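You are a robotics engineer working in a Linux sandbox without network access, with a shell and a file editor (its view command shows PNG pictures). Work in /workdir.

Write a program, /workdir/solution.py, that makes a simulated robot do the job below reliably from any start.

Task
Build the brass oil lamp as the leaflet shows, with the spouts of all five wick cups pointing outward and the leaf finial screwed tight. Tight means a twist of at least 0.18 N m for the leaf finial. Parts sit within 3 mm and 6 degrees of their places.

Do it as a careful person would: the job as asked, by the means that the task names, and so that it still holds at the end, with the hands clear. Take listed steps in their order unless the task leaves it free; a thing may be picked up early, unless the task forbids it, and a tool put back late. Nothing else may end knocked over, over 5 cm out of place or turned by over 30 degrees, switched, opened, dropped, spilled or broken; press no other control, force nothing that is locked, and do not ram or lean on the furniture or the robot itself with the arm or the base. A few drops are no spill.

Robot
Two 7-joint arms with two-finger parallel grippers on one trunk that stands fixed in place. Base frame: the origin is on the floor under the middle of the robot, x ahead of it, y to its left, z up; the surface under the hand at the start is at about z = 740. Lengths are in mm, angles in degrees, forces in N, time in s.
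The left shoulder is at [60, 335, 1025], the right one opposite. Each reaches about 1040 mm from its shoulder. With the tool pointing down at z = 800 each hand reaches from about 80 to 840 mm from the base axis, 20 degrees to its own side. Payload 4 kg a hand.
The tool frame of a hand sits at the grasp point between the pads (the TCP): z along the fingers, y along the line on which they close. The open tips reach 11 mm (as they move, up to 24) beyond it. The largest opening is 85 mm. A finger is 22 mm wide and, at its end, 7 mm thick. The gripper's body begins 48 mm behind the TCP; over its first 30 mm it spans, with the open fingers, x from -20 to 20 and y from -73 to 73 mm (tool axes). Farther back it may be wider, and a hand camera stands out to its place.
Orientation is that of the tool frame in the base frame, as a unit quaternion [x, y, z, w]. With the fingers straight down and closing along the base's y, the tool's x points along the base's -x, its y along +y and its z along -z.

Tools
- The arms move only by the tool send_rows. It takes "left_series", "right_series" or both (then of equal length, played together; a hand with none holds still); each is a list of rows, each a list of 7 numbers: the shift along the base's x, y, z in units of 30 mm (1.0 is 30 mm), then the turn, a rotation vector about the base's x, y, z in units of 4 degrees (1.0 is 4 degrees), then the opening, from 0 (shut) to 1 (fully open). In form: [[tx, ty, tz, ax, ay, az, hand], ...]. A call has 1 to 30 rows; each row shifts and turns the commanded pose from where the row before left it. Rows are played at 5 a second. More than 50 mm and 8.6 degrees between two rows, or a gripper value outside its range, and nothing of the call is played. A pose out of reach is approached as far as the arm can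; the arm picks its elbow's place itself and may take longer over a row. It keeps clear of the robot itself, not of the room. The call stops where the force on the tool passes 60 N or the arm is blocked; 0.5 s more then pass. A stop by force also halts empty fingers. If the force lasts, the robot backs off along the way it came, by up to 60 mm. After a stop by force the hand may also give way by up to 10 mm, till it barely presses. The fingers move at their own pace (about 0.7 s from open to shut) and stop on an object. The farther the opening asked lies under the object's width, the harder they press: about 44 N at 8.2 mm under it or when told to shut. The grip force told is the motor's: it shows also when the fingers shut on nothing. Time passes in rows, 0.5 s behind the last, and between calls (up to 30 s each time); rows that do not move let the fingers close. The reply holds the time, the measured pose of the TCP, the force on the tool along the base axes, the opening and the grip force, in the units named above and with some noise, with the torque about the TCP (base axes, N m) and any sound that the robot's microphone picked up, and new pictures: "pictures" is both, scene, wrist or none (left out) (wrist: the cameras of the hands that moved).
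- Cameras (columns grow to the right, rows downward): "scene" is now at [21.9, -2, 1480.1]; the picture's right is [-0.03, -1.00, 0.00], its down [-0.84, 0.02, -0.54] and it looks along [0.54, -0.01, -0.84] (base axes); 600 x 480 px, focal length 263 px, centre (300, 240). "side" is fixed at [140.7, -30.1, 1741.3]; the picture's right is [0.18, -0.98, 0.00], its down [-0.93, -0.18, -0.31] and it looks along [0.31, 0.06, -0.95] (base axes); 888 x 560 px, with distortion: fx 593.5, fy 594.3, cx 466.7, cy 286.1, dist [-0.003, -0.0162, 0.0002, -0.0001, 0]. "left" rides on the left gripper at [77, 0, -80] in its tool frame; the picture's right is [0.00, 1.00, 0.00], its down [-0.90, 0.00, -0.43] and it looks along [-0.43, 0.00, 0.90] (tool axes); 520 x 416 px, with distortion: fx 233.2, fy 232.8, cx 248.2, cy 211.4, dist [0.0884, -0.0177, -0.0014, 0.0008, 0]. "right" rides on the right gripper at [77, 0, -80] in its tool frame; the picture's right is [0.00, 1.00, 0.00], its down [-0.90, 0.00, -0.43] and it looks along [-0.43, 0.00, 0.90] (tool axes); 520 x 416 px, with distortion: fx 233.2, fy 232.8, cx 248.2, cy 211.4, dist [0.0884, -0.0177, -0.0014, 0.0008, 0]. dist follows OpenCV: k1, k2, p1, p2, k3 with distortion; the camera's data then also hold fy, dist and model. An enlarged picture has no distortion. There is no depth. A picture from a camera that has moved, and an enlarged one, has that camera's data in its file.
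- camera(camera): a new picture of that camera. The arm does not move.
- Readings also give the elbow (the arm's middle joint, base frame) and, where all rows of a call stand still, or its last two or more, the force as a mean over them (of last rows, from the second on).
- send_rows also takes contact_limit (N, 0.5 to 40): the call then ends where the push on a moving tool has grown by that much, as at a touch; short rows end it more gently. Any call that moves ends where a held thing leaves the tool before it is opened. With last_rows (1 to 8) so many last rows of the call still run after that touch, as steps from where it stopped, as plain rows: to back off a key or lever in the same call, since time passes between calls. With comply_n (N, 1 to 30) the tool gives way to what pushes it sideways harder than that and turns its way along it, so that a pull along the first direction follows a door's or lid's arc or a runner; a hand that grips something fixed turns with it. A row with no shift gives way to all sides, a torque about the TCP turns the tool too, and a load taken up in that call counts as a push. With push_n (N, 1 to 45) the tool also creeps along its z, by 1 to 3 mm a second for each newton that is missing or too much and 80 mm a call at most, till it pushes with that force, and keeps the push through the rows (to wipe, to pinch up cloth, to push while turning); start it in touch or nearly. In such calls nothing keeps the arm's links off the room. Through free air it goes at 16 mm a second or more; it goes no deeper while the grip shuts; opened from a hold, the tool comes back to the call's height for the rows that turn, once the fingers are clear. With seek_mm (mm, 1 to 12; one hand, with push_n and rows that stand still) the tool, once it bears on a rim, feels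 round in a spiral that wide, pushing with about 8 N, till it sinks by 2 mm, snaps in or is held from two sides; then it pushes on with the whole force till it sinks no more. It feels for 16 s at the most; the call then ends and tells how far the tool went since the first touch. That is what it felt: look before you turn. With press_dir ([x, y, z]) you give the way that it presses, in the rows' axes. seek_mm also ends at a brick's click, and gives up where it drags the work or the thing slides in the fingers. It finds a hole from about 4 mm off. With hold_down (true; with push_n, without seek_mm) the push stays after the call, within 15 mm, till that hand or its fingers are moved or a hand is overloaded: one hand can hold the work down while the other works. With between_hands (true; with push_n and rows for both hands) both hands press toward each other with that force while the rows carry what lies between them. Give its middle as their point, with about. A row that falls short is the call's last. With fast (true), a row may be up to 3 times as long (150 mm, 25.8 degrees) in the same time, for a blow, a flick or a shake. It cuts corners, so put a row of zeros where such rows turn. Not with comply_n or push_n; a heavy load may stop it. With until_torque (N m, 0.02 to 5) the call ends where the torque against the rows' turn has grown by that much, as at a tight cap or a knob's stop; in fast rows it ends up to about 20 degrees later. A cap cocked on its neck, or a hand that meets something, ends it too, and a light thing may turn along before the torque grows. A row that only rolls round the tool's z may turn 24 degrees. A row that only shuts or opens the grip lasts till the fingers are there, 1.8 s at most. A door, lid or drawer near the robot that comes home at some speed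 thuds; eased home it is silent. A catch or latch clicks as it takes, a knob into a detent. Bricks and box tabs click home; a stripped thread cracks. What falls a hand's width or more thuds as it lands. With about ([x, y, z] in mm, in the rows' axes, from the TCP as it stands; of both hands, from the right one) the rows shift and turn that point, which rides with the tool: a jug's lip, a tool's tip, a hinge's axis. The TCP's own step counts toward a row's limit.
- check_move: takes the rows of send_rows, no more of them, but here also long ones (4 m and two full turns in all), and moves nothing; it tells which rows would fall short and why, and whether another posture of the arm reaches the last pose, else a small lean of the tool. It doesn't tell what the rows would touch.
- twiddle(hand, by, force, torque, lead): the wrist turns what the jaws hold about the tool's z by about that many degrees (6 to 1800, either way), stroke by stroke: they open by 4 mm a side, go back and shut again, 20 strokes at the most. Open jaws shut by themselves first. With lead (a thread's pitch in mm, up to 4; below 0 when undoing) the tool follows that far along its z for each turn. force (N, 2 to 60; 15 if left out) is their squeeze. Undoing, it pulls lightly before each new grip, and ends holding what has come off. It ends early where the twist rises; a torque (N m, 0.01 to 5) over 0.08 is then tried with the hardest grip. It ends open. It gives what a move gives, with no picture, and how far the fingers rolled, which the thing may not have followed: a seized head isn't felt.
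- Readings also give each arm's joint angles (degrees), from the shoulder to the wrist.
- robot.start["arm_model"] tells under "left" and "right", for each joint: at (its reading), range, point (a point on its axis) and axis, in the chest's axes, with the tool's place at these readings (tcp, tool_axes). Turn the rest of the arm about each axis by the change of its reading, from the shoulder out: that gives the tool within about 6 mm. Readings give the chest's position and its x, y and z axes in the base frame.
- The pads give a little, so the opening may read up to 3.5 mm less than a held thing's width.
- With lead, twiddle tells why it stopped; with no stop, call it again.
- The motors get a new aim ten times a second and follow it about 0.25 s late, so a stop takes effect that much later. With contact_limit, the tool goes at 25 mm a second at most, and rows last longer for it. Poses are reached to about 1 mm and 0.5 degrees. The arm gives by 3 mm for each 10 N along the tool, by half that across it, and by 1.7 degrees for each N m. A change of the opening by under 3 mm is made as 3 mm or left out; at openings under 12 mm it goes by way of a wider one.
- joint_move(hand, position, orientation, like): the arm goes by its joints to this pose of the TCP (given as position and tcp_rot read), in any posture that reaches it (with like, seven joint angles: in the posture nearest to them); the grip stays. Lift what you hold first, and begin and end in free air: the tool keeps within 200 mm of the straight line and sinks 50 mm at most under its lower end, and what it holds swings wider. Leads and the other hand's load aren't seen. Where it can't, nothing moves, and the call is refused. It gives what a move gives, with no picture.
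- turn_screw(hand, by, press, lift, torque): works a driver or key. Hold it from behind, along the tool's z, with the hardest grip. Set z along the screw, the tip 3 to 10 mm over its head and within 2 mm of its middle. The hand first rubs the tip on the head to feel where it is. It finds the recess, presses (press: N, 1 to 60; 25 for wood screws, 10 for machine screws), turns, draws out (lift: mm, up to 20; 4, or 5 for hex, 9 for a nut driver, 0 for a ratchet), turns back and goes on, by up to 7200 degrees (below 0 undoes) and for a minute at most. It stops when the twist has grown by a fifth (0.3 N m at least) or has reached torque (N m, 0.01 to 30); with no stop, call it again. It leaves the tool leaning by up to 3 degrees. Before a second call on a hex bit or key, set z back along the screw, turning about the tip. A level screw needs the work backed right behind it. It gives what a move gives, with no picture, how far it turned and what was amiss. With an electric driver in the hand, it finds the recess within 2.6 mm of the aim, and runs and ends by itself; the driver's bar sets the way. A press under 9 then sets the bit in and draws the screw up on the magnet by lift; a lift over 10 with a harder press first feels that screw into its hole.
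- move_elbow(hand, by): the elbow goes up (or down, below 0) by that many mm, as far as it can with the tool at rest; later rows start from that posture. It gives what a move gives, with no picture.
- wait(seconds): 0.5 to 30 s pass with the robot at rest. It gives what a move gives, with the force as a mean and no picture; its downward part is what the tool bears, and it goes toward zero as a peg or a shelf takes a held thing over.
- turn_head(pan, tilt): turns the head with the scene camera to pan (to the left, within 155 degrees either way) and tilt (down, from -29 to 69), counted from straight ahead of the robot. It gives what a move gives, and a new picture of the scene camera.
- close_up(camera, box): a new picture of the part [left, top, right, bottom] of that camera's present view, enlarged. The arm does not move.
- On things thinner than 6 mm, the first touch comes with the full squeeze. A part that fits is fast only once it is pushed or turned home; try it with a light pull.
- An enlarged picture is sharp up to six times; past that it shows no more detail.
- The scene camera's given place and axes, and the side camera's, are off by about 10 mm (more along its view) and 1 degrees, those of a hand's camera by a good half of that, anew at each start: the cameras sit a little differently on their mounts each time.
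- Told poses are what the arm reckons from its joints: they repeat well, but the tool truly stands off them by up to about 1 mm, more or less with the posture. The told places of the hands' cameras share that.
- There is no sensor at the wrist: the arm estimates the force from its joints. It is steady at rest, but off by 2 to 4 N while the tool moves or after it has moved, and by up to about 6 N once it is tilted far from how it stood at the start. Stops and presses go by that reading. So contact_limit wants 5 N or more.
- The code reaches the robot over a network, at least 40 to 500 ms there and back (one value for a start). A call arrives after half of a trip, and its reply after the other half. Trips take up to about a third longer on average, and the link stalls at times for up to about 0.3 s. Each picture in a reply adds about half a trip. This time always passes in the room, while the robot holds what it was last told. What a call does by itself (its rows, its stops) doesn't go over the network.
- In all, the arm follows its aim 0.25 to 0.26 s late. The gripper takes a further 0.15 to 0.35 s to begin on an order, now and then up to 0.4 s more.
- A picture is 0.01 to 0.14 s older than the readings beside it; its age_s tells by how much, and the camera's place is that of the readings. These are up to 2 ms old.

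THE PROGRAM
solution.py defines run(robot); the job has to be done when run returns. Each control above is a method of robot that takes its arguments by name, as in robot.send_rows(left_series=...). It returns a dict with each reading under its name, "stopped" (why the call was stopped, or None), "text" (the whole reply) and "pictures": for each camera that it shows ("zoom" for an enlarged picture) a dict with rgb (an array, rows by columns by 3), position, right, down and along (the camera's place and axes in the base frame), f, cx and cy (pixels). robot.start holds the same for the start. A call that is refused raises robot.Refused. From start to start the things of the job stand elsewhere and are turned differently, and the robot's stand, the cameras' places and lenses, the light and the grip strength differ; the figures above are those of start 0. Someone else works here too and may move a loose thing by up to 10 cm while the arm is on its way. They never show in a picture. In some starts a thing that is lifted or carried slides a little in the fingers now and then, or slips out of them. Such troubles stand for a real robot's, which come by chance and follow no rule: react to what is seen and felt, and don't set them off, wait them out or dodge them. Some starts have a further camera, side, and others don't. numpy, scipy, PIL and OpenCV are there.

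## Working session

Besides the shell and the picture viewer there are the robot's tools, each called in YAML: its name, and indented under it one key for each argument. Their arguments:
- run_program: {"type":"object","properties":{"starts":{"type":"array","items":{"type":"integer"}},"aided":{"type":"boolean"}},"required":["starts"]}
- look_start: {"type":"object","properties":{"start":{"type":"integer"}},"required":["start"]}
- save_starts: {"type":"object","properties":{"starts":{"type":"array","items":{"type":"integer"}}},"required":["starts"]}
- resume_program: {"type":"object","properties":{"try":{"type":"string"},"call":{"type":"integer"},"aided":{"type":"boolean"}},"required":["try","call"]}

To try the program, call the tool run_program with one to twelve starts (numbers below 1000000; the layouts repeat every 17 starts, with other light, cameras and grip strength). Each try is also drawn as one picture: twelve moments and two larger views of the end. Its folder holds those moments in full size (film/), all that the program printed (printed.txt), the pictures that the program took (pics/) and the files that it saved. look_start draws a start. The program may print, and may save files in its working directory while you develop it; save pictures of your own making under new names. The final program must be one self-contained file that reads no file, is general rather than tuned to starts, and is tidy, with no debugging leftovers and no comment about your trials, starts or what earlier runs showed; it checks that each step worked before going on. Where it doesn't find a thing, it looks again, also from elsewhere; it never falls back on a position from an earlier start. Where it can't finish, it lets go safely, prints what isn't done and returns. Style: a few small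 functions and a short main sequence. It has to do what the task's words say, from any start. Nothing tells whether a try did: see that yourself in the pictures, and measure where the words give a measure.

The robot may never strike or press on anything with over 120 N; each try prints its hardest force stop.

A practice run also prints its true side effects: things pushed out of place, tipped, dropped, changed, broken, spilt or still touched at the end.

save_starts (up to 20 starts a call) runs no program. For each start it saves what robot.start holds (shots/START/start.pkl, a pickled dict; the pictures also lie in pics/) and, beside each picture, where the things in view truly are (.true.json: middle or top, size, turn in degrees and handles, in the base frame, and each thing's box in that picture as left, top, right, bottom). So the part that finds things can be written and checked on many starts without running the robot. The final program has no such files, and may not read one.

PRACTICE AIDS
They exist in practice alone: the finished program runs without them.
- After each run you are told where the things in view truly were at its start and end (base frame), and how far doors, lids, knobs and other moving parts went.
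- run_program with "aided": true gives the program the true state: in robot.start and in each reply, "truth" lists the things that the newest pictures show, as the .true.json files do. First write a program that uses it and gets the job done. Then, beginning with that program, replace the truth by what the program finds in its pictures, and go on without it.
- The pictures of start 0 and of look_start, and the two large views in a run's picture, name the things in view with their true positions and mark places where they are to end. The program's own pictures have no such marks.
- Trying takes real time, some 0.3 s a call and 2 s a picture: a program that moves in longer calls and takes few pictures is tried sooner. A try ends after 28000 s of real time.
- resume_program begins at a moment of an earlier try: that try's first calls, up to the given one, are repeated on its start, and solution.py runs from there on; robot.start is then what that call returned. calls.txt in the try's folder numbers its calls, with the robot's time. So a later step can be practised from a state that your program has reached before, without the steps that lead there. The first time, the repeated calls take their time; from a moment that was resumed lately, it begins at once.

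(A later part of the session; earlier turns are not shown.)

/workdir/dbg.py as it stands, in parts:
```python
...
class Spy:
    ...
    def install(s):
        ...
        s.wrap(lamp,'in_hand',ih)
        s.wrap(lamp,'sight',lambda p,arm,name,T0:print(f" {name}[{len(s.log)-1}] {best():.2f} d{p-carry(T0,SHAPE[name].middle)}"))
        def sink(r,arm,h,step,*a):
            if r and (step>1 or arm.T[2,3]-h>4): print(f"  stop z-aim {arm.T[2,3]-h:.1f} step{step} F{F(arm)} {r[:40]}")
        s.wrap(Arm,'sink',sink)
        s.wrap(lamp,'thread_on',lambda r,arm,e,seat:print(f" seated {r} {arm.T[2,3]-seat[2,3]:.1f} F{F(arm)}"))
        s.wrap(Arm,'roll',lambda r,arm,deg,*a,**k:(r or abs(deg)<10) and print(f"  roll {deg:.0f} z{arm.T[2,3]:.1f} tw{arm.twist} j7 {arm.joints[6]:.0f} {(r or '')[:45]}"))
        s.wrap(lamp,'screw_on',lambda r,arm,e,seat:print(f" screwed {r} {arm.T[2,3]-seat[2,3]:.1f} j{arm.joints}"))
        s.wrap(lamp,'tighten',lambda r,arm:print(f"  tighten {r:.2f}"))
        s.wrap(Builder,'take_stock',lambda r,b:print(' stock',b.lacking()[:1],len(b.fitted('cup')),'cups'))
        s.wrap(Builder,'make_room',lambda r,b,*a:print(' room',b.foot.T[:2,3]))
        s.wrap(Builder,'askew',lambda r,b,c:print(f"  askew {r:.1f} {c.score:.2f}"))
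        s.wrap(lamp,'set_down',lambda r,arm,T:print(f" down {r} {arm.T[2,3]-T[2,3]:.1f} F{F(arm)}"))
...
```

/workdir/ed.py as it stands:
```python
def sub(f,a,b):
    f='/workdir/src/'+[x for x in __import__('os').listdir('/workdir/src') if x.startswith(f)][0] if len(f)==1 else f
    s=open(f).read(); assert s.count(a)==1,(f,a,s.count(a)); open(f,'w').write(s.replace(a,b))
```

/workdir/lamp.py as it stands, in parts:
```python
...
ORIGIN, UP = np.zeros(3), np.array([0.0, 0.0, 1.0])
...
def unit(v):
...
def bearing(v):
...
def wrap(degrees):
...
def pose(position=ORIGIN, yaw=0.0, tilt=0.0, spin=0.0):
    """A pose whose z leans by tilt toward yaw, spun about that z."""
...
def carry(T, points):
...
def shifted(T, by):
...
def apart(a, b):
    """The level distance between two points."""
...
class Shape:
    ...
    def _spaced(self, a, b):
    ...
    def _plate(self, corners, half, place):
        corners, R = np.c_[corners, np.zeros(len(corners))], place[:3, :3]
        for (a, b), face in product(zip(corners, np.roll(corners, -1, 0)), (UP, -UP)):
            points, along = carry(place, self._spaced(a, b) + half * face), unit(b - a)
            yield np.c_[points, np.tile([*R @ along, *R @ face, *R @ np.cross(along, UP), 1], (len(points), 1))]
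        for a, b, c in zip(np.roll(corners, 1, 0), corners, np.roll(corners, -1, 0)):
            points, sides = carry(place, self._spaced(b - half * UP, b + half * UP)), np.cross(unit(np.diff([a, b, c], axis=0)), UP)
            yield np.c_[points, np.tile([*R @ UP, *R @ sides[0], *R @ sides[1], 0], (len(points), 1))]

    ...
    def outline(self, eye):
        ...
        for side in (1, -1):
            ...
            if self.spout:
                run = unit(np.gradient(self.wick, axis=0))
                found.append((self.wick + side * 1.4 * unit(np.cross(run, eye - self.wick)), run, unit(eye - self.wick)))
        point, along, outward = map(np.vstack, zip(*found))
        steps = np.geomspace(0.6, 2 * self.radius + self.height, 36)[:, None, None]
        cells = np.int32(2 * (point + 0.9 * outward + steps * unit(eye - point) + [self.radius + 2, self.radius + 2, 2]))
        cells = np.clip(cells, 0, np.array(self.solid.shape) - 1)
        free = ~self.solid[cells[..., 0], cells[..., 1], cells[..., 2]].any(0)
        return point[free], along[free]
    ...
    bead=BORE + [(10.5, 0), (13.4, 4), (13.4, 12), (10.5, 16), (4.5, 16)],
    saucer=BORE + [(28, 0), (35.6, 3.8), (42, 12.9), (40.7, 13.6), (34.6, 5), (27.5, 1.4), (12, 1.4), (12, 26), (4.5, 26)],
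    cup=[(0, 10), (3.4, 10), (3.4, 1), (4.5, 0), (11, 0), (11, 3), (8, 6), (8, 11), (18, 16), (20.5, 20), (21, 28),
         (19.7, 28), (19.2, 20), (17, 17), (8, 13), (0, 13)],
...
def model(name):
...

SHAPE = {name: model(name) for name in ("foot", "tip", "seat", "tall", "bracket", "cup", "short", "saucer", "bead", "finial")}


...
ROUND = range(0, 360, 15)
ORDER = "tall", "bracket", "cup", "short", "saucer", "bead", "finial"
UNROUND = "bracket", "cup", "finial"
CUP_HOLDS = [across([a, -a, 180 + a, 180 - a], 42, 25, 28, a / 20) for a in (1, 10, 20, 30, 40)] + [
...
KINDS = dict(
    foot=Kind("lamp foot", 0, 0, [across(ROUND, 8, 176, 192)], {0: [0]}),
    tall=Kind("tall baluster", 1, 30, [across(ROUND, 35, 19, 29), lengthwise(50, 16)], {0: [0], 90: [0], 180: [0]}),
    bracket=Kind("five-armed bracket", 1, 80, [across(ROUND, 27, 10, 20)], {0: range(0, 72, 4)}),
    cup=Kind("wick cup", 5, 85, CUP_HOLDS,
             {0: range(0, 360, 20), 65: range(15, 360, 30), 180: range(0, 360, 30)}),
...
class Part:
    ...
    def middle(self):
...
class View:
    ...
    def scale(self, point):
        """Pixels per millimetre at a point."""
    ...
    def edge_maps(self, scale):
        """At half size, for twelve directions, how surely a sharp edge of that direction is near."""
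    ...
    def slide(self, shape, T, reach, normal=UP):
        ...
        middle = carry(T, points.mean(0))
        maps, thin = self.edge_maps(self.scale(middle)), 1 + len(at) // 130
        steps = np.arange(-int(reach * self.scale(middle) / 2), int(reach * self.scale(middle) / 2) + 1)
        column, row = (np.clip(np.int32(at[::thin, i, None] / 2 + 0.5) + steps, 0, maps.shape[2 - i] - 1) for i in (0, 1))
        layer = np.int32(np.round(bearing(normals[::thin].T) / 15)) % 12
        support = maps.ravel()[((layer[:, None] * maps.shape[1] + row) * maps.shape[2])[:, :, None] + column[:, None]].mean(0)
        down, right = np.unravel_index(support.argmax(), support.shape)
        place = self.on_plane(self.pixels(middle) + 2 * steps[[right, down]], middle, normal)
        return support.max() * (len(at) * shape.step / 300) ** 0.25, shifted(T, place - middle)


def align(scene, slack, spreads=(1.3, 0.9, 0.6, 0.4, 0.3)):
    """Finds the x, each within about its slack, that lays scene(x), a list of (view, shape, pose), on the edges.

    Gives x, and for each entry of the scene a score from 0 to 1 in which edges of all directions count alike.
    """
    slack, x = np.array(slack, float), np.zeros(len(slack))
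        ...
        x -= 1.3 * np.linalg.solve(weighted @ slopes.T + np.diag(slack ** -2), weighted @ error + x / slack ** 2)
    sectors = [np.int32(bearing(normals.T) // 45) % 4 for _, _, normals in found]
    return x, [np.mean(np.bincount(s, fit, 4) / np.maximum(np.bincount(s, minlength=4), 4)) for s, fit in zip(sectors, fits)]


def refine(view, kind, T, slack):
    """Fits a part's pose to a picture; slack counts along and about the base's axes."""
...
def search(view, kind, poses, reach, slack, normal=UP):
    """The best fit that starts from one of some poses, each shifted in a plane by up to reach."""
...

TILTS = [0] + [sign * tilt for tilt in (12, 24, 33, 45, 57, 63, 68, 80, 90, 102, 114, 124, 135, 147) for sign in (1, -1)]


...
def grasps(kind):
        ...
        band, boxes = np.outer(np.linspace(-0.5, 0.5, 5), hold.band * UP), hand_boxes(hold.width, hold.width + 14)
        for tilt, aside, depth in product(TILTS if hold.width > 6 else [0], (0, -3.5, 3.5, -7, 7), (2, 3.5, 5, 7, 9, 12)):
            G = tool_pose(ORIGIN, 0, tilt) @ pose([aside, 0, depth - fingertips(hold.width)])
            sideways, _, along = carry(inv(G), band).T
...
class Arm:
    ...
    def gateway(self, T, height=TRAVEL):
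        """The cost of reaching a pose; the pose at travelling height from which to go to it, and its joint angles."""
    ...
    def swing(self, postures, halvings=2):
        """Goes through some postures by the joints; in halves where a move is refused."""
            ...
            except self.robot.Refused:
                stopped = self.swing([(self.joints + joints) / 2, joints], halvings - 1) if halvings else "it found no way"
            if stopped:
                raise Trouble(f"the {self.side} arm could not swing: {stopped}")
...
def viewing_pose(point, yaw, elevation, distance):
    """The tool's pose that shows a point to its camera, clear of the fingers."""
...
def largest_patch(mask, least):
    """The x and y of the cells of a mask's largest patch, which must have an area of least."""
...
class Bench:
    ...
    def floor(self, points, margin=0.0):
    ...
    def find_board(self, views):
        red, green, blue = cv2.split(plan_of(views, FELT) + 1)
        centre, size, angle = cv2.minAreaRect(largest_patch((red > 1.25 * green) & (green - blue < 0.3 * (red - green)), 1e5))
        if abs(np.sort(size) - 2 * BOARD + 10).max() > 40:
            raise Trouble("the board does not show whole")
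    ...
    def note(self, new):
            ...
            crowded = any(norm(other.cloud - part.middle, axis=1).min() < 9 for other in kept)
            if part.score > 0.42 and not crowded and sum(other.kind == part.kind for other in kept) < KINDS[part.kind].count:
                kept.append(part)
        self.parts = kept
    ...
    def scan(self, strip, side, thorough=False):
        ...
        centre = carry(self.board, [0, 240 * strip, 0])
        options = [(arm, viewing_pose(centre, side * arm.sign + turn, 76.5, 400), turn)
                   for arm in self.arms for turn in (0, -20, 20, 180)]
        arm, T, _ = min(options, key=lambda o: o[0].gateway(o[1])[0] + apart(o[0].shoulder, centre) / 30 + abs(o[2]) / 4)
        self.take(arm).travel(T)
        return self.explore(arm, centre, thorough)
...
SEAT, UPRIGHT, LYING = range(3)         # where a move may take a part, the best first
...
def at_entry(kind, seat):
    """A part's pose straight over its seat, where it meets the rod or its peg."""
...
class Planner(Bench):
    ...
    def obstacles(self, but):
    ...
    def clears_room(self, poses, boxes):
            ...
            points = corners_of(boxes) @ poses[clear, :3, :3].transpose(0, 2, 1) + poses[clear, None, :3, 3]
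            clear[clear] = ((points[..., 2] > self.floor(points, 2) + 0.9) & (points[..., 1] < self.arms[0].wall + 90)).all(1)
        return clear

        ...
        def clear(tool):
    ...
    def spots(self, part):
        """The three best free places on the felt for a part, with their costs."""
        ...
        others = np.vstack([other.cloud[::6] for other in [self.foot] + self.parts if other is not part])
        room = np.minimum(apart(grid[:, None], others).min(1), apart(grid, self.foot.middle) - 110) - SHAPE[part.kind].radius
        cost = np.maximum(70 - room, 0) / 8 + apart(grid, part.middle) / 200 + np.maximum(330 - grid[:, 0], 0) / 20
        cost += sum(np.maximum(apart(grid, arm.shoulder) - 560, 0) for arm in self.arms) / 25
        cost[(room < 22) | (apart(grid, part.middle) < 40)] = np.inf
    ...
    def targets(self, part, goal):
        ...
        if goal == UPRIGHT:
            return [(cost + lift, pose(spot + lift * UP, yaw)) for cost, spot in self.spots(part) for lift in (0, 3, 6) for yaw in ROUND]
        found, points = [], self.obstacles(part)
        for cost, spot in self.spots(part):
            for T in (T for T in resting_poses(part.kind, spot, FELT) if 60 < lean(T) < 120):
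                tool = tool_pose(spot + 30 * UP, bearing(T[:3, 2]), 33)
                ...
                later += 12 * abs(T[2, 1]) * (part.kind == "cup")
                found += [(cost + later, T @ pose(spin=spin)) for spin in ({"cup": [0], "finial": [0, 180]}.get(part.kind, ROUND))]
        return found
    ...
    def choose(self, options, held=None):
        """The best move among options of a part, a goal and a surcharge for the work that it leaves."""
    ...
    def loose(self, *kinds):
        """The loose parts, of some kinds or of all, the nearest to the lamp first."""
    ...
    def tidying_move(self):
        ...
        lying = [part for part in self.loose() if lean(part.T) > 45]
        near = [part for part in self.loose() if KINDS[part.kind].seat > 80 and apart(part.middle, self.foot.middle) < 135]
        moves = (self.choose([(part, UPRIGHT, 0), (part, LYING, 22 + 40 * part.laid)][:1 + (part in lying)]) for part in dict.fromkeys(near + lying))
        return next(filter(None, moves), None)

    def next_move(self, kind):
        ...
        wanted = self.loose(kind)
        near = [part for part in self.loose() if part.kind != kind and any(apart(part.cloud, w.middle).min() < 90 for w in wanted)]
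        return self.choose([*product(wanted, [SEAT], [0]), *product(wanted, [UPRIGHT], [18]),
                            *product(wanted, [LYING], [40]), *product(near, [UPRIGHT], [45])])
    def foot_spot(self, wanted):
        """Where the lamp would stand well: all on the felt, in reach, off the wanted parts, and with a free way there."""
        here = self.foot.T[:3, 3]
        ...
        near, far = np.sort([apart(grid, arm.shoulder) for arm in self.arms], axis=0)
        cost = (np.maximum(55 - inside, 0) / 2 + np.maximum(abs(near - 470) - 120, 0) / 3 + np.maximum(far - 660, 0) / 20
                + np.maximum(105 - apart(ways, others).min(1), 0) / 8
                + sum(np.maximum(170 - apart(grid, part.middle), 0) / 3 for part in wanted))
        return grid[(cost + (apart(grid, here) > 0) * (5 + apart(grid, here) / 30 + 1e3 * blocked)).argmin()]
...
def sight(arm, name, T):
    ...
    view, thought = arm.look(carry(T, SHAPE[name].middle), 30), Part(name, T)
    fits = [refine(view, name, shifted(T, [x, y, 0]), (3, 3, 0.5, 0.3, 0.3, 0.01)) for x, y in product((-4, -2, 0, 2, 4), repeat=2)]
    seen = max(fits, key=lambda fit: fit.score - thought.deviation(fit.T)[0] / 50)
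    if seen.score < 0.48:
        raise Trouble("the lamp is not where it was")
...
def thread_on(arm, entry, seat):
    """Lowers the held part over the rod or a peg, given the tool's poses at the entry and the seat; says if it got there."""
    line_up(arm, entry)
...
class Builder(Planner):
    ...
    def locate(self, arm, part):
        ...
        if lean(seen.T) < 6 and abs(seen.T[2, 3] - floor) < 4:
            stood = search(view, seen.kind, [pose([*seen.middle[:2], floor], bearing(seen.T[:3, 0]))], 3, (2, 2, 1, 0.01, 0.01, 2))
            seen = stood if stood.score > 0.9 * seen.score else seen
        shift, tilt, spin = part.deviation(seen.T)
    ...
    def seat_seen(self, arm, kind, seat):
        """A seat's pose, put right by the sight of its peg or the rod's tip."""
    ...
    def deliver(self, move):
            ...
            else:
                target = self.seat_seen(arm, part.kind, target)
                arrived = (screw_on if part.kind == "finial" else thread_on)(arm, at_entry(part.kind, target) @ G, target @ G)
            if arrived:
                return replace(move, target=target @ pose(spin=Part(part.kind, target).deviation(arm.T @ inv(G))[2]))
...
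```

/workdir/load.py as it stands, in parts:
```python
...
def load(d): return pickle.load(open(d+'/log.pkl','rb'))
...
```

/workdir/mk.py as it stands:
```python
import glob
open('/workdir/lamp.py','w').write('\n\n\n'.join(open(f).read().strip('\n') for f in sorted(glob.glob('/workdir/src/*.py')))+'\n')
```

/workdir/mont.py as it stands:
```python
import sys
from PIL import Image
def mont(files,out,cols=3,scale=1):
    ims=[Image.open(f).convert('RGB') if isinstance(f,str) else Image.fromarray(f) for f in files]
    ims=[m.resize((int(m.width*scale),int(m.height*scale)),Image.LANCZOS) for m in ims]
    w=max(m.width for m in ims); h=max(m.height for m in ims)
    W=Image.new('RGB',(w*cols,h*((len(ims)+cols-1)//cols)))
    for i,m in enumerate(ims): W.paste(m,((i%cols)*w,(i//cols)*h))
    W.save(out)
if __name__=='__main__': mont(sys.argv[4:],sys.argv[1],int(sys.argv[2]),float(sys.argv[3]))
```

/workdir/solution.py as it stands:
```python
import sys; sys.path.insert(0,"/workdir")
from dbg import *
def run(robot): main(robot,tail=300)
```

```bash
cd /workdir; python3 - <<'E'
from ed import sub
sub('b','''            points, sides = carry(place, self._spaced(b - half * UP, b + half * UP)), np.cross(unit(np.diff([a, b, c], axis=0)), UP)
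''','''            points = carry(place, self._spaced(b - half * UP, b + half * UP))
            sides = np.cross(unit(np.diff([a, b, c], axis=0)), UP)
''')
sub('b','''                run = unit(np.gradient(self.wick, axis=0))
                found.append((self.wick + side * 1.4 * unit(np.cross(run, eye - self.wick)), run, unit(eye - self.wick)))
''','''                course, toward = unit(np.gradient(self.wick, axis=0)), unit(eye - self.wick)
                found.append((self.wick + side * 1.4 * unit(np.cross(course, toward)), course, toward))
''')
sub('b','''        cells = np.int32(2 * (point + 0.9 * outward + steps * unit(eye - point) + [self.radius + 2, self.radius + 2, 2]))
        cells = np.clip(cells, 0, np.array(self.solid.shape) - 1)
''','''        rays = point + 0.9 * outward + steps * unit(eye - point)
        cells = np.clip(np.int32(2 * (rays + [self.radius, self.radius, 0] + 2)), 0, np.array(self.solid.shape) - 1)
''')
sub('b','''(34.6, 5), (27.5, 1.4), (12, 1.4), (12, 26), (4.5, 26)],''','''(34.6, 5), (27.5, 1.4), (12, 1.4), (12, 26),
                   (4.5, 26)],''')
sub('b','''SHAPE = {name: model(name) for name in ("foot", "tip", "seat", "tall", "bracket", "cup", "short", "saucer", "bead", "finial")}
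''','''ORDER = "tall", "bracket", "cup", "short", "saucer", "bead", "finial"      # as the leaflet has it
SHAPE = {name: model(name) for name in ("foot", "tip", "seat") + ORDER}
''')
sub('b','''ORDER = "tall", "bracket", "cup", "short", "saucer", "bead", "finial"
UNROUND''','''UNROUND''')
sub('c','''        maps, thin = self.edge_maps(self.scale(middle)), 1 + len(at) // 130
        steps = np.arange(-int(reach * self.scale(middle) / 2), int(reach * self.scale(middle) / 2) + 1)
        column, row = (np.clip(np.int32(at[::thin, i, None] / 2 + 0.5) + steps, 0, maps.shape[2 - i] - 1) for i in (0, 1))
        layer = np.int32(np.round(bearing(normals[::thin].T) / 15)) % 12
        support = maps.ravel()[((layer[:, None] * maps.shape[1] + row) * maps.shape[2])[:, :, None] + column[:, None]].mean(0)
''','''        maps, thin = self.edge_maps(self.scale(middle)), 1 + len(at) // 130
        _, height, width = maps.shape
        steps = np.arange(-int(reach * self.scale(middle) / 2), int(reach * self.scale(middle) / 2) + 1)
        column, row = np.int32(at[::thin].T / 2 + 0.5)[..., None] + steps
        layer = np.int32(np.round(bearing(normals[::thin].T) / 15)) % 12
        lines = (layer[:, None] * height + row.clip(0, height - 1)) * width
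        support = maps.ravel()[lines[:, :, None] + column.clip(0, width - 1)[:, None]].mean(0)
''')
sub('c','''    sectors = [np.int32(bearing(normals.T) // 45) % 4 for _, _, normals in found]
    return x, [np.mean(np.bincount(s, fit, 4) / np.maximum(np.bincount(s, minlength=4), 4)) for s, fit in zip(sectors, fits)]
''','''    return x, [balanced_mean(fit, normals) for fit, (_, _, normals) in zip(fits, found)]
''')
sub('c','''    Gives x, and for each entry of the scene a score from 0 to 1 in which edges of all directions count alike.
''','''    Gives x, and for each entry of the scene a score from 0 to 1.
''')
sub('c','''def align(scene''','''def balanced_mean(fit, normals):
    """The mean fit of some edge points, in which edges of all directions count alike."""
    sector = np.int32(bearing(normals.T) // 45) % 4
    return np.mean(np.bincount(sector, fit, 4) / np.maximum(np.bincount(sector, minlength=4), 4))


def align(scene''')
sub('d','''TILTS = [0] + [sign * tilt for tilt in (12, 24, 33, 45, 57, 63, 68, 80, 90, 102, 114, 124, 135, 147) for sign in (1, -1)]
''','''TILTS = [0] + [t * sign for t in (12, 24, 33, 45, 57, 63, 68, 80, 90, 102, 114, 124, 135, 147) for sign in (1, -1)]
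''')
sub('d','''        for tilt, aside, depth in product(TILTS if hold.width > 6 else [0], (0, -3.5, 3.5, -7, 7), (2, 3.5, 5, 7, 9, 12)):
''','''        tilts = TILTS if hold.width > 6 else [0]
        for tilt, aside, depth in product(tilts, (0, -3.5, 3.5, -7, 7), (2, 3.5, 5, 7, 9, 12)):
''')
sub('d','''                stopped = self.swing([(self.joints + joints) / 2, joints], halvings - 1) if halvings else "it found no way"
''','''                stopped = self.swing([(self.joints + joints) / 2, joints], halvings - 1) if halvings else "no way there"
''')
sub('e','''        centre, size, angle = cv2.minAreaRect(largest_patch((red > 1.25 * green) & (green - blue < 0.3 * (red - green)), 1e5))
''','''        felt = (red > 1.25 * green) & (green - blue < 0.3 * (red - green))
        centre, size, angle = cv2.minAreaRect(largest_patch(felt, 1e5))
''')
sub('e','''            if part.score > 0.42 and not crowded and sum(other.kind == part.kind for other in kept) < KINDS[part.kind].count:
''','''            needed = sum(other.kind == part.kind for other in kept) < KINDS[part.kind].count
            if part.score > 0.42 and needed and not crowded:
''')
sub('e','''        options = [(arm, viewing_pose(centre, side * arm.sign + turn, 76.5, 400), turn)
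                   for arm in self.arms for turn in (0, -20, 20, 180)]
        arm, T, _ = min(options, key=lambda o: o[0].gateway(o[1])[0] + apart(o[0].shoulder, centre) / 30 + abs(o[2]) / 4)
''','''        options = []
        for arm, turn in product(self.arms, (0, -20, 20, 180)):
            T = viewing_pose(centre, side * arm.sign + turn, 76.5, 400)
            options.append((arm.gateway(T)[0] + apart(arm.shoulder, centre) / 30 + abs(turn) / 4, arm, T))
        _, arm, T = min(options, key=lambda option: option[0])
''')
sub('f','''            clear[clear] = ((points[..., 2] > self.floor(points, 2) + 0.9) & (points[..., 1] < self.arms[0].wall + 90)).all(1)
''','''            above, within = points[..., 2] > self.floor(points, 2) + 0.9, points[..., 1] < self.arms[0].wall + 90
            clear[clear] = (above & within).all(1)
''')
sub('f','''        room = np.minimum(apart(grid[:, None], others).min(1), apart(grid, self.foot.middle) - 110) - SHAPE[part.kind].radius
''','''        room = np.minimum(apart(grid[:, None], others).min(1), apart(grid, self.foot.middle) - 110)
        room -= SHAPE[part.kind].radius
''')
sub('f','''            return [(cost + lift, pose(spot + lift * UP, yaw)) for cost, spot in self.spots(part) for lift in (0, 3, 6) for yaw in ROUND]
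        found, points = [], self.obstacles(part)
''','''            return [(cost + lift, pose(spot + lift * UP, yaw))
                    for (cost, spot), lift, yaw in product(self.spots(part), (0, 3, 6), ROUND)]
        found, points, rolls = [], self.obstacles(part), {"cup": [0], "finial": [0, 180]}.get(part.kind, ROUND)
''')
sub('f','''for spin in ({"cup": [0], "finial": [0, 180]}.get(part.kind, ROUND))]''','''for spin in rolls]''')
sub('f','''        near = [part for part in self.loose() if KINDS[part.kind].seat > 80 and apart(part.middle, self.foot.middle) < 135]
        moves = (self.choose([(part, UPRIGHT, 0), (part, LYING, 22 + 40 * part.laid)][:1 + (part in lying)]) for part in dict.fromkeys(near + lying))
        return next(filter(None, moves), None)
''','''        near = [part for part in self.loose(*ORDER[2:]) if apart(part.middle, self.foot.middle) < 135]
        for part in dict.fromkeys(near + lying):
            if move := self.choose([(part, UPRIGHT, 0)] + [(part, LYING, 22 + 40 * part.laid)] * (part in lying)):
                return move
        return None
''')
sub('f','''        near = [part for part in self.loose() if part.kind != kind and any(apart(part.cloud, w.middle).min() < 90 for w in wanted)]
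''','''        near = [part for part in self.loose()
                if part.kind != kind and any(apart(part.cloud, other.middle).min() < 90 for other in wanted)]
''')
sub('f','''"""Where the lamp would stand well: all on the felt, in reach, off the wanted parts, and with a free way there."""''','''"""Where the lamp would stand well: on the felt, in reach, off the wanted parts, with a free way there."""''')
sub('f','''        cost = (np.maximum(55 - inside, 0) / 2 + np.maximum(abs(near - 470) - 120, 0) / 3 + np.maximum(far - 660, 0) / 20
                + np.maximum(105 - apart(ways, others).min(1), 0) / 8
''','''        cost = (np.maximum(55 - inside, 0) / 2 + np.maximum(105 - apart(ways, others).min(1), 0) / 8
                + np.maximum(abs(near - 470) - 120, 0) / 3 + np.maximum(far - 660, 0) / 20
''')
sub('g','''    fits = [refine(view, name, shifted(T, [x, y, 0]), (3, 3, 0.5, 0.3, 0.3, 0.01)) for x, y in product((-4, -2, 0, 2, 4), repeat=2)]
''','''    fits = [refine(view, name, shifted(T, [x, y, 0]), (3, 3, 0.5, 0.3, 0.3, 0.01))
            for x, y in product((-4, -2, 0, 2, 4), repeat=2)]
''')
sub('g','''"""Lowers the held part over the rod or a peg, given the tool's poses at the entry and the seat; says if it got there."""''','''"""Lowers the held part over the rod or a peg, from one tool pose to another; says if it got there."""''')
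sub('g','''            stood = search(view, seen.kind, [pose([*seen.middle[:2], floor], bearing(seen.T[:3, 0]))], 3, (2, 2, 1, 0.01, 0.01, 2))
''','''            upright = pose([*seen.middle[:2], floor], bearing(seen.T[:3, 0]))
            stood = search(view, seen.kind, [upright], 3, (2, 2, 1, 0.01, 0.01, 2))
''')
sub('g','''                target = self.seat_seen(arm, part.kind, target)
                arrived = (screw_on if part.kind == "finial" else thread_on)(arm, at_entry(part.kind, target) @ G, target @ G)
''','''                target, put_on = self.seat_seen(arm, part.kind, target), screw_on if part.kind == "finial" else thread_on
                arrived = put_on(arm, at_entry(part.kind, target) @ G, target @ G)
''')
sub('g','''                target, put_on = self.seat_seen(arm, part.kind, target), screw_on if part.kind == "finial" else thread_on
''','''                target = self.seat_seen(arm, part.kind, target)
                put_on = screw_on if part.kind == "finial" else thread_on
''')
sub('dbg.py','''print(f"  tighten {r:.2f}")''','''print(f"  tighten {r}")''')
sub('dbg.py','''        s.wrap(lamp,'tighten',''','''        s.wrap(Arm,'rest',lambda r,arm:arm.T[2,3]>960 and arm.T[2,3]<1000 and print(f"   rest {r} w{arm.width}"))
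        s.wrap(lamp,'tighten',''')
E
python3 mk.py; awk 'length>120{print NR": "$0}' lamp.py; python3 -m pyflakes lamp.py 2>&1 | head; python3 t8.py | head -3; python3 off.py 8 11 13
```

```text
python3.13: No module named pyflakes
62 42 0.61 0.5s
  ev 64 63 57 59 58 52 56 51 53 55 58 61 57 60 63 63 57 62 
  sl 67 66 64 66 61 59 62 60 63 65 61 62 63 64 69 68 63 64
{'foot': 16920, 'tall': 21520, 'bracket': 5278, 'cup': 26420, 'short': 19944, 'saucer': 8832, 'bead': 20208, 'finial': 20492} 4.634198188781738
L8 foot [-120.   60.] foo0:lU(-12,-12)c5 cup0:lU(-0,-0)c11 cup65:lU(7,-57)c33w42g10+0 fin103:rU(35,-68)c33w26g2+6 | cup0:rS(45,45)c30 fin0:rU(-0,-0)c4 12s
L11 foot [ 50. -70.] foo0:lU(-0,-0)c2 cup65:lL(-1,-2)c46w22g13+10 fin101:rU(33,-68)c23w26g2+6 cup65:rU(-19,45)c21w51g12+0 tal90:rU(33,-57)c15w35g0+0 cup65:rU(2,-63)c18w42g2+0 | cup0:lU(24,24)c8 22s
L13 foot [0. 0.] cup65:rU(7,-57)c20w42g2+0 fin102:rL(-12,-12)c18w26g4+15 fin102:rU(34,-68)c22w26g2+6 cup65:rU(4,-57)c20w42g6+0 | 12s
```

```bash
cd /workdir; cp solution.py dev_solution.py; cp lamp.py solution.py; cp lamp.py /tmp/lamp_025.py; free -m | head -2
```

```text
               total        used        free      shared  buff/cache   available
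Mem:            3984         339        3124          13         760        3645
```

run_program:
  starts: [68,69,70,71,72,73,74,75]

```text
start 68: the program ran to its end; ended at 1263 s after 571 calls; force stops 0; side effects: none; picture: runs/025_start68/film.png
truly, at the start (base frame, mm): oil lamp foot middle [382.0, -72.0, 847.0], turned 154.0 degrees; tall baluster middle [403.0, 192.0, 775.0], turned -131.0 degrees; five-armed bracket middle [646.0, 231.0, 760.0], turned -179.0 degrees; short baluster middle [307.0, 211.0, 753.0], turned -75.0 degrees; copper drip saucer middle [625.0, -230.0, 763.0], turned -6.0 degrees; fluted bead middle [451.0, 112.0, 758.0], turned 35.0 degrees; spouted wick cup middle [382.0, 121.0, 765.0], turned -176.0 degrees; spouted wick cup middle [523.0, -78.0, 765.0], turned -115.0 degrees; spouted wick cup middle [374.0, -314.0, 765.0], turned -102.0 degrees; spouted wick cup middle [375.0, -239.0, 765.0], turned 56.0 degrees; spouted wick cup middle [476.0, 174.0, 765.0], turned 160.0 degrees; leaf finial middle [501.0, -233.0, 759.0], turned 118.0 degrees; red felt board middle [503.0, -45.0, 745.0], turned -91.0 degrees
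truly, at the end (base frame, mm): oil lamp foot middle [411.0, -12.0, 847.0], turned 154.0 degrees; tall baluster middle [411.0, -12.0, 805.0], turned 48.0 degrees; five-armed bracket middle [415.0, -7.0, 840.0], turned 142.0 degrees; short baluster middle [412.0, -11.0, 870.0], turned 34.0 degrees; copper drip saucer middle [412.0, -12.0, 903.0], turned -9.0 degrees; fluted bead middle [412.0, -11.0, 924.0], turned 33.0 degrees; spouted wick cup middle [410.0, -79.0, 850.0], turned 0.0 degrees; spouted wick cup middle [475.0, -35.0, 850.0], turned 70.0 degrees; spouted wick cup middle [374.0, 43.0, 850.0], turned -146.0 degrees; spouted wick cup middle [453.0, 41.0, 850.0], turned 142.0 degrees; spouted wick cup middle [347.0, -30.0, 850.0], turned -76.0 degrees; leaf finial middle [411.0, -12.0, 960.0], turned -7.0 degrees
Looking again, as the fingers shut to 0 mm on a width of 27 mm.
The lamp is built.

start 69: the program ran to its end; ended at 1582 s after 722 calls; force stops 0; side effects: none; picture: runs/025_start69/film.png
truly, at the start (base frame, mm): oil lamp foot middle [388.0, 15.0, 847.0], turned -169.0 degrees; tall baluster middle [557.0, 245.0, 775.0], turned -105.0 degrees; five-armed bracket middle [579.0, -16.0, 760.0], turned -164.0 degrees; short baluster middle [455.0, -154.0, 770.0], turned 94.0 degrees; copper drip saucer middle [554.0, -175.0, 763.0], turned -112.0 degrees; fluted bead middle [668.0, 228.0, 752.0], turned 98.0 degrees; spouted wick cup middle [384.0, 167.0, 765.0], turned 77.0 degrees; spouted wick cup middle [321.0, -270.0, 755.0], turned -127.0 degrees; spouted wick cup middle [499.0, -326.0, 765.0], turned 100.0 degrees; spouted wick cup middle [332.0, -109.0, 755.0], turned -36.0 degrees; spouted wick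 cup middle [374.0, 328.0, 765.0], turned 178.0 degrees; leaf finial middle [614.0, -339.0, 759.0], turned 115.0 degrees; red felt board middle [505.0, -4.0, 745.0], turned -90.0 degrees; leaflet middle [853.0, -56.0, 873.0], turned -98.0 degrees
truly, at the end (base frame, mm): oil lamp foot middle [418.0, 36.0, 847.0], turned -171.0 degrees; tall baluster middle [417.0, 36.0, 805.0], turned 68.0 degrees; five-armed bracket middle [424.0, 35.0, 840.0], turned 83.0 degrees; short baluster middle [418.0, 36.0, 870.0], turned 92.0 degrees; copper drip saucer middle [418.0, 36.0, 903.0], turned -113.0 degrees; fluted bead middle [418.0, 36.0, 924.0], turned 98.0 degrees; spouted wick cup middle [430.0, -30.0, 850.0], turned 9.0 degrees; spouted wick cup middle [369.0, 82.0, 850.0], turned -133.0 degrees; spouted wick cup middle [359.0, 4.0, 850.0], turned -59.0 degrees; spouted wick cup middle [446.0, 96.0, 850.0], turned 155.0 degrees; spouted wick cup middle [484.0, 27.0, 850.0], turned 82.0 degrees; leaf finial middle [418.0, 36.0, 960.0], turned 84.0 degrees
Looking again, as the wick cup slipped out of the fingers.
Looking again, as the fingers shut to 0 mm on a width of 27 mm.
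Looking again, as the left arm could not swing: stopped (left hand): the held thing left the tool; the commanded pose is now the measured one.
The lamp is built.

start 70: the program ran to its end; ended at 1683 s after 811 calls; force stops 0; side effects: none; picture: runs/025_start70/film.png
truly, at the start (base frame, mm): oil lamp foot middle [364.0, -9.0, 847.0], turned -86.0 degrees; tall baluster middle [453.0, 306.0, 775.0], turned -152.0 degrees; five-armed bracket middle [643.0, 327.0, 760.0], turned -109.0 degrees; short baluster middle [494.0, 484.0, 753.0], turned 7.0 degrees; copper drip saucer middle [526.0, 69.0, 763.0], turned -38.0 degrees; fluted bead middle [428.0, 489.0, 748.0], turned -17.0 degrees; spouted wick cup middle [631.0, 127.0, 765.0], turned -120.0 degrees; spouted wick cup middle [672.0, -37.0, 755.0], turned 131.0 degrees; spouted wick cup middle [462.0, -176.0, 765.0], turned -151.0 degrees; spouted wick cup middle [605.0, -315.0, 755.0], turned -178.0 degrees; spouted wick cup middle [377.0, 379.0, 765.0], turned -175.0 degrees; leaf finial middle [452.0, -318.0, 753.0], turned -177.0 degrees; red felt board middle [505.0, 75.0, 745.0], turned -90.0 degrees
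truly, at the end (base frame, mm): oil lamp foot middle [413.0, -30.0, 847.0], turned -75.0 degrees; tall baluster middle [412.0, -29.0, 805.0], turned -151.0 degrees; five-armed bracket middle [414.0, -35.0, 840.0], turned 9.0 degrees; short baluster middle [413.0, -30.0, 870.0], turned 68.0 degrees; copper drip saucer middle [413.0, -30.0, 903.0], turned -39.0 degrees; fluted bead middle [413.0, -29.0, 924.0], turned 65.0 degrees; spouted wick cup middle [442.0, 30.0, 850.0], turned 153.0 degrees; spouted wick cup middle [424.0, -95.0, 850.0], turned 9.0 degrees; spouted wick cup middle [365.0, 17.0, 850.0], turned -133.0 degrees; spouted wick cup middle [479.0, -40.0, 850.0], turned 81.0 degrees; spouted wick cup middle [353.0, -61.0, 850.0], turned -61.0 degrees; leaf finial middle [413.0, -30.0, 960.0], turned -12.0 degrees
Looking again, as the short baluster slipped out of the fingers.
Looking again, as the left arm could not swing: stopped (left hand): the held thing left the tool; the commanded pose is now the measured one.
Looking again, as the wick cup slipped out of the fingers.
Looking again, as the short baluster slipped out of the fingers.
Looking again, as the fingers shut to 0 mm on a width of 27 mm.
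The lamp is built.

start 71: the program ran to its end; ended at 872 s after 436 calls; force stops 0; side effects: none; picture: runs/025_start71/film.png
truly, at the start (base frame, mm): oil lamp foot middle [596.0, 99.0, 847.0], turned 151.0 degrees; tall baluster middle [385.0, 153.0, 775.0], turned -153.0 degrees; five-armed bracket middle [535.0, 454.0, 760.0], turned -28.0 degrees; short baluster middle [519.0, 249.0, 770.0], turned -69.0 degrees; copper drip saucer middle [553.0, -49.0, 763.0], turned 179.0 degrees; fluted bead middle [643.0, 220.0, 758.0], turned 132.0 degrees; spouted wick cup middle [514.0, -228.0, 765.0], turned -1.0 degrees; spouted wick cup middle [655.0, -120.0, 765.0], turned 86.0 degrees; spouted wick cup middle [630.0, -212.0, 765.0], turned 29.0 degrees; spouted wick cup middle [364.0, 44.0, 765.0], turned -45.0 degrees; spouted wick cup middle [355.0, 430.0, 765.0], turned 163.0 degrees; leaf finial middle [354.0, -165.0, 751.0], turned 175.0 degrees; red felt board middle [508.0, 124.0, 745.0], turned -89.0 degrees
truly, at the end (base frame, mm): oil lamp foot middle [596.0, 99.0, 847.0], turned 151.0 degrees; tall baluster middle [596.0, 98.0, 805.0], turned -157.0 degrees; five-armed bracket middle [592.0, 102.0, 840.0], turned -127.0 degrees; short baluster middle [596.0, 99.0, 870.0], turned -68.0 degrees; copper drip saucer middle [596.0, 99.0, 903.0], turned 120.0 degrees; fluted bead middle [597.0, 98.0, 924.0], turned 132.0 degrees; spouted wick cup middle [544.0, 139.0, 850.0], turned -129.0 degrees; spouted wick cup middle [542.0, 61.0, 850.0], turned -55.0 degrees; spouted wick cup middle [616.0, 35.0, 850.0], turned 17.0 degrees; spouted wick cup middle [619.0, 162.0, 850.0], turned 162.0 degrees; spouted wick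 cup middle [664.0, 97.0, 850.0], turned 88.0 degrees; leaf finial middle [354.0, -165.0, 751.0], turned 176.0 degrees
Stopped, as no leaf finial could be found and reached. Not fitted: leaf finial

start 72: the program ran to its end; ended at 1261 s after 551 calls; force stops 0; side effects: none; picture: runs/025_start72/film.png
truly, at the start (base frame, mm): oil lamp foot middle [574.0, 72.0, 847.0], turned -96.0 degrees; tall baluster middle [534.0, 506.0, 756.0], turned 170.0 degrees; five-armed bracket middle [659.0, 357.0, 760.0], turned 11.0 degrees; short baluster middle [663.0, -13.0, 770.0], turned -50.0 degrees; copper drip saucer middle [640.0, -109.0, 763.0], turned 12.0 degrees; fluted bead middle [499.0, 262.0, 758.0], turned 159.0 degrees; spouted wick cup middle [587.0, 232.0, 765.0], turned 18.0 degrees; spouted wick cup middle [465.0, -35.0, 765.0], turned 129.0 degrees; spouted wick cup middle [461.0, -275.0, 765.0], turned -162.0 degrees; spouted wick cup middle [699.0, -262.0, 754.0], turned 47.0 degrees; spouted wick cup middle [443.0, 305.0, 765.0], turned 92.0 degrees; leaf finial middle [533.0, -319.0, 750.0], turned 94.0 degrees; red felt board middle [554.0, 74.0, 745.0], turned -96.0 degrees
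truly, at the end (base frame, mm): oil lamp foot middle [574.0, 72.0, 847.0], turned -98.0 degrees; tall baluster middle [574.0, 73.0, 805.0], turned -69.0 degrees; five-armed bracket middle [578.0, 69.0, 840.0], turned 52.0 degrees; short baluster middle [574.0, 72.0, 870.0], turned -38.0 degrees; copper drip saucer middle [574.0, 73.0, 903.0], turned 11.0 degrees; fluted bead middle [574.0, 72.0, 924.0], turned 156.0 degrees; spouted wick cup middle [550.0, 9.0, 850.0], turned -22.0 degrees; spouted wick cup middle [556.0, 137.0, 850.0], turned -166.0 degrees; spouted wick cup middle [627.0, 30.0, 850.0], turned 52.0 degrees; spouted wick cup middle [630.0, 110.0, 850.0], turned 125.0 degrees; spouted wick cup middle [507.0, 75.0, 850.0], turned -94.0 degrees; leaf finial middle [574.0, 72.0, 960.0], turned 87.0 degrees
The lamp is built.

start 73: the program ran to its end; ended at 1187 s after 557 calls; force stops 0; side effects: none; picture: runs/025_start73/film.png
truly, at the start (base frame, mm): oil lamp foot middle [569.0, 112.0, 847.0], turned 5.0 degrees; tall baluster middle [516.0, 485.0, 775.0], turned 149.0 degrees; five-armed bracket middle [605.0, 347.0, 760.0], turned -52.0 degrees; short baluster middle [367.0, 244.0, 770.0], turned -89.0 degrees; copper drip saucer middle [342.0, -23.0, 760.0], turned -134.0 degrees; fluted bead middle [585.0, 472.0, 758.0], turned 174.0 degrees; spouted wick cup middle [601.0, -123.0, 765.0], turned -160.0 degrees; spouted wick cup middle [610.0, -251.0, 765.0], turned -101.0 degrees; spouted wick cup middle [443.0, -65.0, 765.0], turned 87.0 degrees; spouted wick cup middle [329.0, 113.0, 755.0], turned -63.0 degrees; spouted wick cup middle [416.0, 498.0, 765.0], turned 157.0 degrees; leaf finial middle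 [424.0, -182.0, 758.0], turned -161.0 degrees; red felt board middle [510.0, 123.0, 745.0], turned -92.0 degrees
truly, at the end (base frame, mm): oil lamp foot middle [571.0, 112.0, 847.0], turned 3.0 degrees; tall baluster middle [572.0, 111.0, 805.0], turned 149.0 degrees; five-armed bracket middle [567.0, 116.0, 840.0], turned -133.0 degrees; short baluster middle [571.0, 112.0, 870.0], turned -83.0 degrees; copper drip saucer middle [572.0, 112.0, 903.0], turned -159.0 degrees; fluted bead middle [572.0, 112.0, 924.0], turned 176.0 degrees; spouted wick cup middle [513.0, 79.0, 850.0], turned -61.0 degrees; spouted wick cup middle [522.0, 157.0, 850.0], turned -130.0 degrees; spouted wick cup middle [600.0, 173.0, 850.0], turned 155.0 degrees; spouted wick cup middle [584.0, 46.0, 850.0], turned 11.0 degrees; spouted wick cup middle [638.0, 103.0, 850.0], turned 83.0 degrees; leaf finial middle [571.0, 112.0, 960.0], turned 98.0 degrees
Looking again, as the tall baluster is no longer where it was.
Looking again, as the drip saucer slipped out of the fingers.
The lamp is built.

start 74: the program ran to its end; ended at 1505 s after 698 calls; force stops 0; side effects: none; picture: runs/025_start74/film.png
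truly, at the start (base frame, mm): oil lamp foot middle [352.0, 131.0, 847.0], turned 120.0 degrees; tall baluster middle [698.0, 293.0, 756.0], turned 92.0 degrees; five-armed bracket middle [590.0, 414.0, 760.0], turned 99.0 degrees; short baluster middle [494.0, 6.0, 770.0], turned -117.0 degrees; copper drip saucer middle [638.0, -106.0, 763.0], turned 79.0 degrees; fluted bead middle [462.0, 279.0, 758.0], turned -115.0 degrees; spouted wick cup middle [496.0, -159.0, 765.0], turned 148.0 degrees; spouted wick cup middle [628.0, 42.0, 765.0], turned 125.0 degrees; spouted wick cup middle [368.0, -173.0, 765.0], turned 93.0 degrees; spouted wick cup middle [369.0, -47.0, 765.0], turned -103.0 degrees; spouted wick cup middle [352.0, 439.0, 765.0], turned -18.0 degrees; leaf finial middle [586.0, -228.0, 753.0], turned -175.0 degrees; red felt board middle [497.0, 148.0, 745.0], turned -90.0 degrees; leaflet middle [821.0, 208.0, 873.0], turned -96.0 degrees
truly, at the end (base frame, mm): oil lamp foot middle [401.0, 122.0, 847.0], turned 121.0 degrees; tall baluster middle [401.0, 123.0, 805.0], turned -129.0 degrees; five-armed bracket middle [395.0, 121.0, 840.0], turned -75.0 degrees; short baluster middle [401.0, 123.0, 870.0], turned -112.0 degrees; copper drip saucer middle [401.0, 123.0, 903.0], turned 78.0 degrees; fluted bead middle [401.0, 123.0, 924.0], turned -113.0 degrees; spouted wick cup middle [398.0, 56.0, 850.0], turned -2.0 degrees; spouted wick cup middle [463.0, 98.0, 850.0], turned 69.0 degrees; spouted wick cup middle [443.0, 175.0, 850.0], turned 140.0 degrees; spouted wick cup middle [336.0, 106.0, 850.0], turned -73.0 degrees; spouted wick cup middle [365.0, 179.0, 850.0], turned -148.0 degrees; leaf finial middle [401.0, 122.0, 960.0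], turned -82.0 degrees
Looking again, as the fingers met something on their way down.
The lamp is built.

start 75: the program ran to its end; ended at 3037 s after 1044 calls; force stops 0; side effects: none; picture: runs/025_start75/film.png
truly, at the start (base frame, mm): oil lamp foot middle [528.0, 106.0, 847.0], turned -118.0 degrees; tall baluster middle [695.0, -18.0, 756.0], turned -108.0 degrees; five-armed bracket middle [604.0, 423.0, 760.0], turned 180.0 degrees; short baluster middle [368.0, 100.0, 770.0], turned 88.0 degrees; copper drip saucer middle [639.0, -116.0, 762.0], turned 40.0 degrees; fluted bead middle [371.0, 456.0, 752.0], turned -166.0 degrees; spouted wick cup middle [656.0, 228.0, 765.0], turned -131.0 degrees; spouted wick cup middle [415.0, -118.0, 765.0], turned -28.0 degrees; spouted wick cup middle [386.0, -234.0, 765.0], turned 27.0 degrees; spouted wick cup middle [508.0, -199.0, 765.0], turned 61.0 degrees; spouted wick cup middle [372.0, 269.0, 765.0], turned 26.0 degrees; leaf finial middle [346.0, -154.0, 758.0], turned 174.0 degrees; red felt board middle [504.0, 125.0, 745.0], turned -95.0 degrees
truly, at the end (base frame, mm): oil lamp foot middle [528.0, 106.0, 847.0], turned -118.0 degrees; tall baluster middle [529.0, 106.0, 805.0], turned 159.0 degrees; five-armed bracket middle [534.0, 109.0, 840.0], turned 119.0 degrees; short baluster middle [373.0, -115.0, 770.0], turned -172.0 degrees; copper drip saucer middle [639.0, -116.0, 762.0], turned 40.0 degrees; fluted bead middle [371.0, 456.0, 752.0], turned -166.0 degrees; spouted wick cup middle [577.0, 60.0, 850.0], turned 47.0 degrees; spouted wick cup middle [500.0, 46.0, 850.0], turned -26.0 degrees; spouted wick cup middle [587.0, 138.0, 850.0], turned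 119.0 degrees; spouted wick cup middle [462.0, 114.0, 850.0], turned -90.0 degrees; spouted wick cup middle [517.0, 172.0, 850.0], turned -170.0 degrees; leaf finial middle [438.0, -41.0, 778.0], turned -81.0 degrees
Looking again, as the fingers met something on their way down.
Looking again, as the wick cup is no longer where it was.
Looking again, as the wick cup is no longer where it was.
Stopped, as no wick cup could be found and reached. Not fitted: wick cup, short baluster, drip saucer, fluted bead, leaf finial
```

```bash
cd /workdir; ls runs/025_start71 runs/025_start71/pics | head -20; ls runs/025_start71/pics | wc -l; head -c 1500 runs/025_start71/calls.txt; cat runs/025_start71/pics/006_zoom.json
```

```text
runs/025_start71:
calls.txt
film
film.png
pics
printed.txt
solution.py

runs/025_start71/pics:
000_left.json
000_left.png
000_right.json
000_right.png
000_scene.json
000_scene.png
000_side.json
000_side.png
005_scene.json
005_scene.png
006_zoom.json
352
1 8.7 s joint_move
2 16.4 s joint_move
3 17.6 s turn_head
4 17.7 s close_up
5 23.0 s joint_move
6 23.1 s close_up
7 28.0 s joint_move
8 28.1 s close_up
9 33.0 s joint_move
10 33.1 s close_up
11 37.8 s joint_move
12 43.5 s joint_move
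13 43.5 s close_up
14 56.1 s joint_move
15 56.2 s close_up
16 59.1 s joint_move
17 59.1 s close_up
18 65.0 s joint_move
19 71.0 s joint_move
20 71.1 s close_up
21 71.2 s close_up
22 73.0 s close_up
23 74.9 s close_up
24 76.9 s close_up
25 79.2 s close_up
26 81.4 s close_up
27 85.9 s joint_move
28 85.9 s close_up
29 86.1 s close_up
30 88.3 s close_up
31 90.4 s close_up
32 92.8 s close_up
33 95.0 s close_up
34 101.3 s joint_move
35 105.4 s joint_move
36 105.5 s close_up
37 105.6 s close_up
38 107.5 s close_up
39 109.4 s close_up
40 111.6 s close_up
41 113.8 s close_up
42 115.8 s close_up
43 117.8 s close_up
44 119.9 s close_up
45 123.8 s joint_move
46 123.9 s close_up
47 124.0 s close_up
48 126.2 s close_up
49 128.2 s close_up
50 130.1 s close_up
51 132.0 s close_up
52 134.0 s close_up
53 136.1 s close_up
54 138.1 s close_up
55 145.8 s joint_move
56 147.2 s send_rows
57 151.4 s joint_move
58 153.4 s send_rows
59 153.4 s close_up
60 157.0 s send_rows
61 159.3 s send_rows
62 160.5 s send_rows
63 162.1 s send_rows
64 163.9 s send_rows
65 166.4 s joint_move
66 168.2 s send_rows
67 169.6 s send_rows
68 169.6 s close_up
69 170.9 s send_rows
70 172.7 s send_rows
71 174.4 s send_rows
72 175.8 s send_rows
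73 177.3 s send_rows
74 177.4 s close_up
75 184.5 s s{"position": [24.5, 7.0, 1483.2], "right": [0.0866, -0.9962, 0.0], "down": [-0.8154, -0.0709, -0.5745], "along": [0.5723, 0.0497, -0.8185], "f": 337.6, "cx": 300.0, "cy": 240.0, "age_s": 0.034}
```

```bash
cd /workdir; awk '{c[$4]++; if($4!=p){printf "%s:%s@%d ", $1,substr($4,1,1),$2}; p=$4}' runs/025_start75/calls.txt | cut -c1-200; echo; python3 - <<'E'
import glob,json,numpy as np
rows=[]
for f in sorted(glob.glob('runs/025_start75/pics/*_zoom.json'),key=lambda f:int(f.split('/')[-1].split('_')[0])):
    j=json.load(open(f)); p=np.array(j['position']); R=np.array([j['right'],j['down'],j['along']]).T
    ray=R@[260-j['cx'],208-j['cy'],j['f']]; q=p+ray*(850-p[2])/ray[2]
    n=int(f.split('/')[-1].split('_')[0])
    if np.hypot(q[0]-462,q[1]-114)<25: rows.append(f"{n}:f{j['f']:.0f},z{p[2]:.0f}")
print(' '.join(rows))
E
```

```text
1:j@7 3:t@17 4:c@17 5:j@22 6:c@22 7:j@28 8:c@28 9:j@32 10:c@33 11:j@38 13:c@44 14:j@56 15:c@56 16:j@60 17:c@61 18:j@69 20:c@75 28:j@96 29:c@96 37:j@116 38:c@116 46:j@137 48:c@143 59:s@168 60:j@172 61:

317:f1404,z1089 325:f794,z1017 369:f1359,z1150 424:f1269,z1139 497:f1356,z1151 554:f1270,z1139 613:f1357,z1151 670:f1274,z1139 723:f1360,z1151 778:f1270,z1139 837:f1417,z1073 843:f1408,z1073 845:f1408,z1073 854:f1358,z1151 913:f1273,z1139 914:f1287,z1139 974:f1416,z1073 981:f1408,z1073 990:f1360,z1151 1048:f1272,z1139 1108:f1416,z1073 1114:f1408,z1073 1116:f1408,z1073
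```

```bash
cd /workdir; python3 mont.py pics/m.png 4 0.75 runs/025_start75/pics/{317,325,369,424,837,843,974,981}_zoom.png
```

```text
(no output)
```

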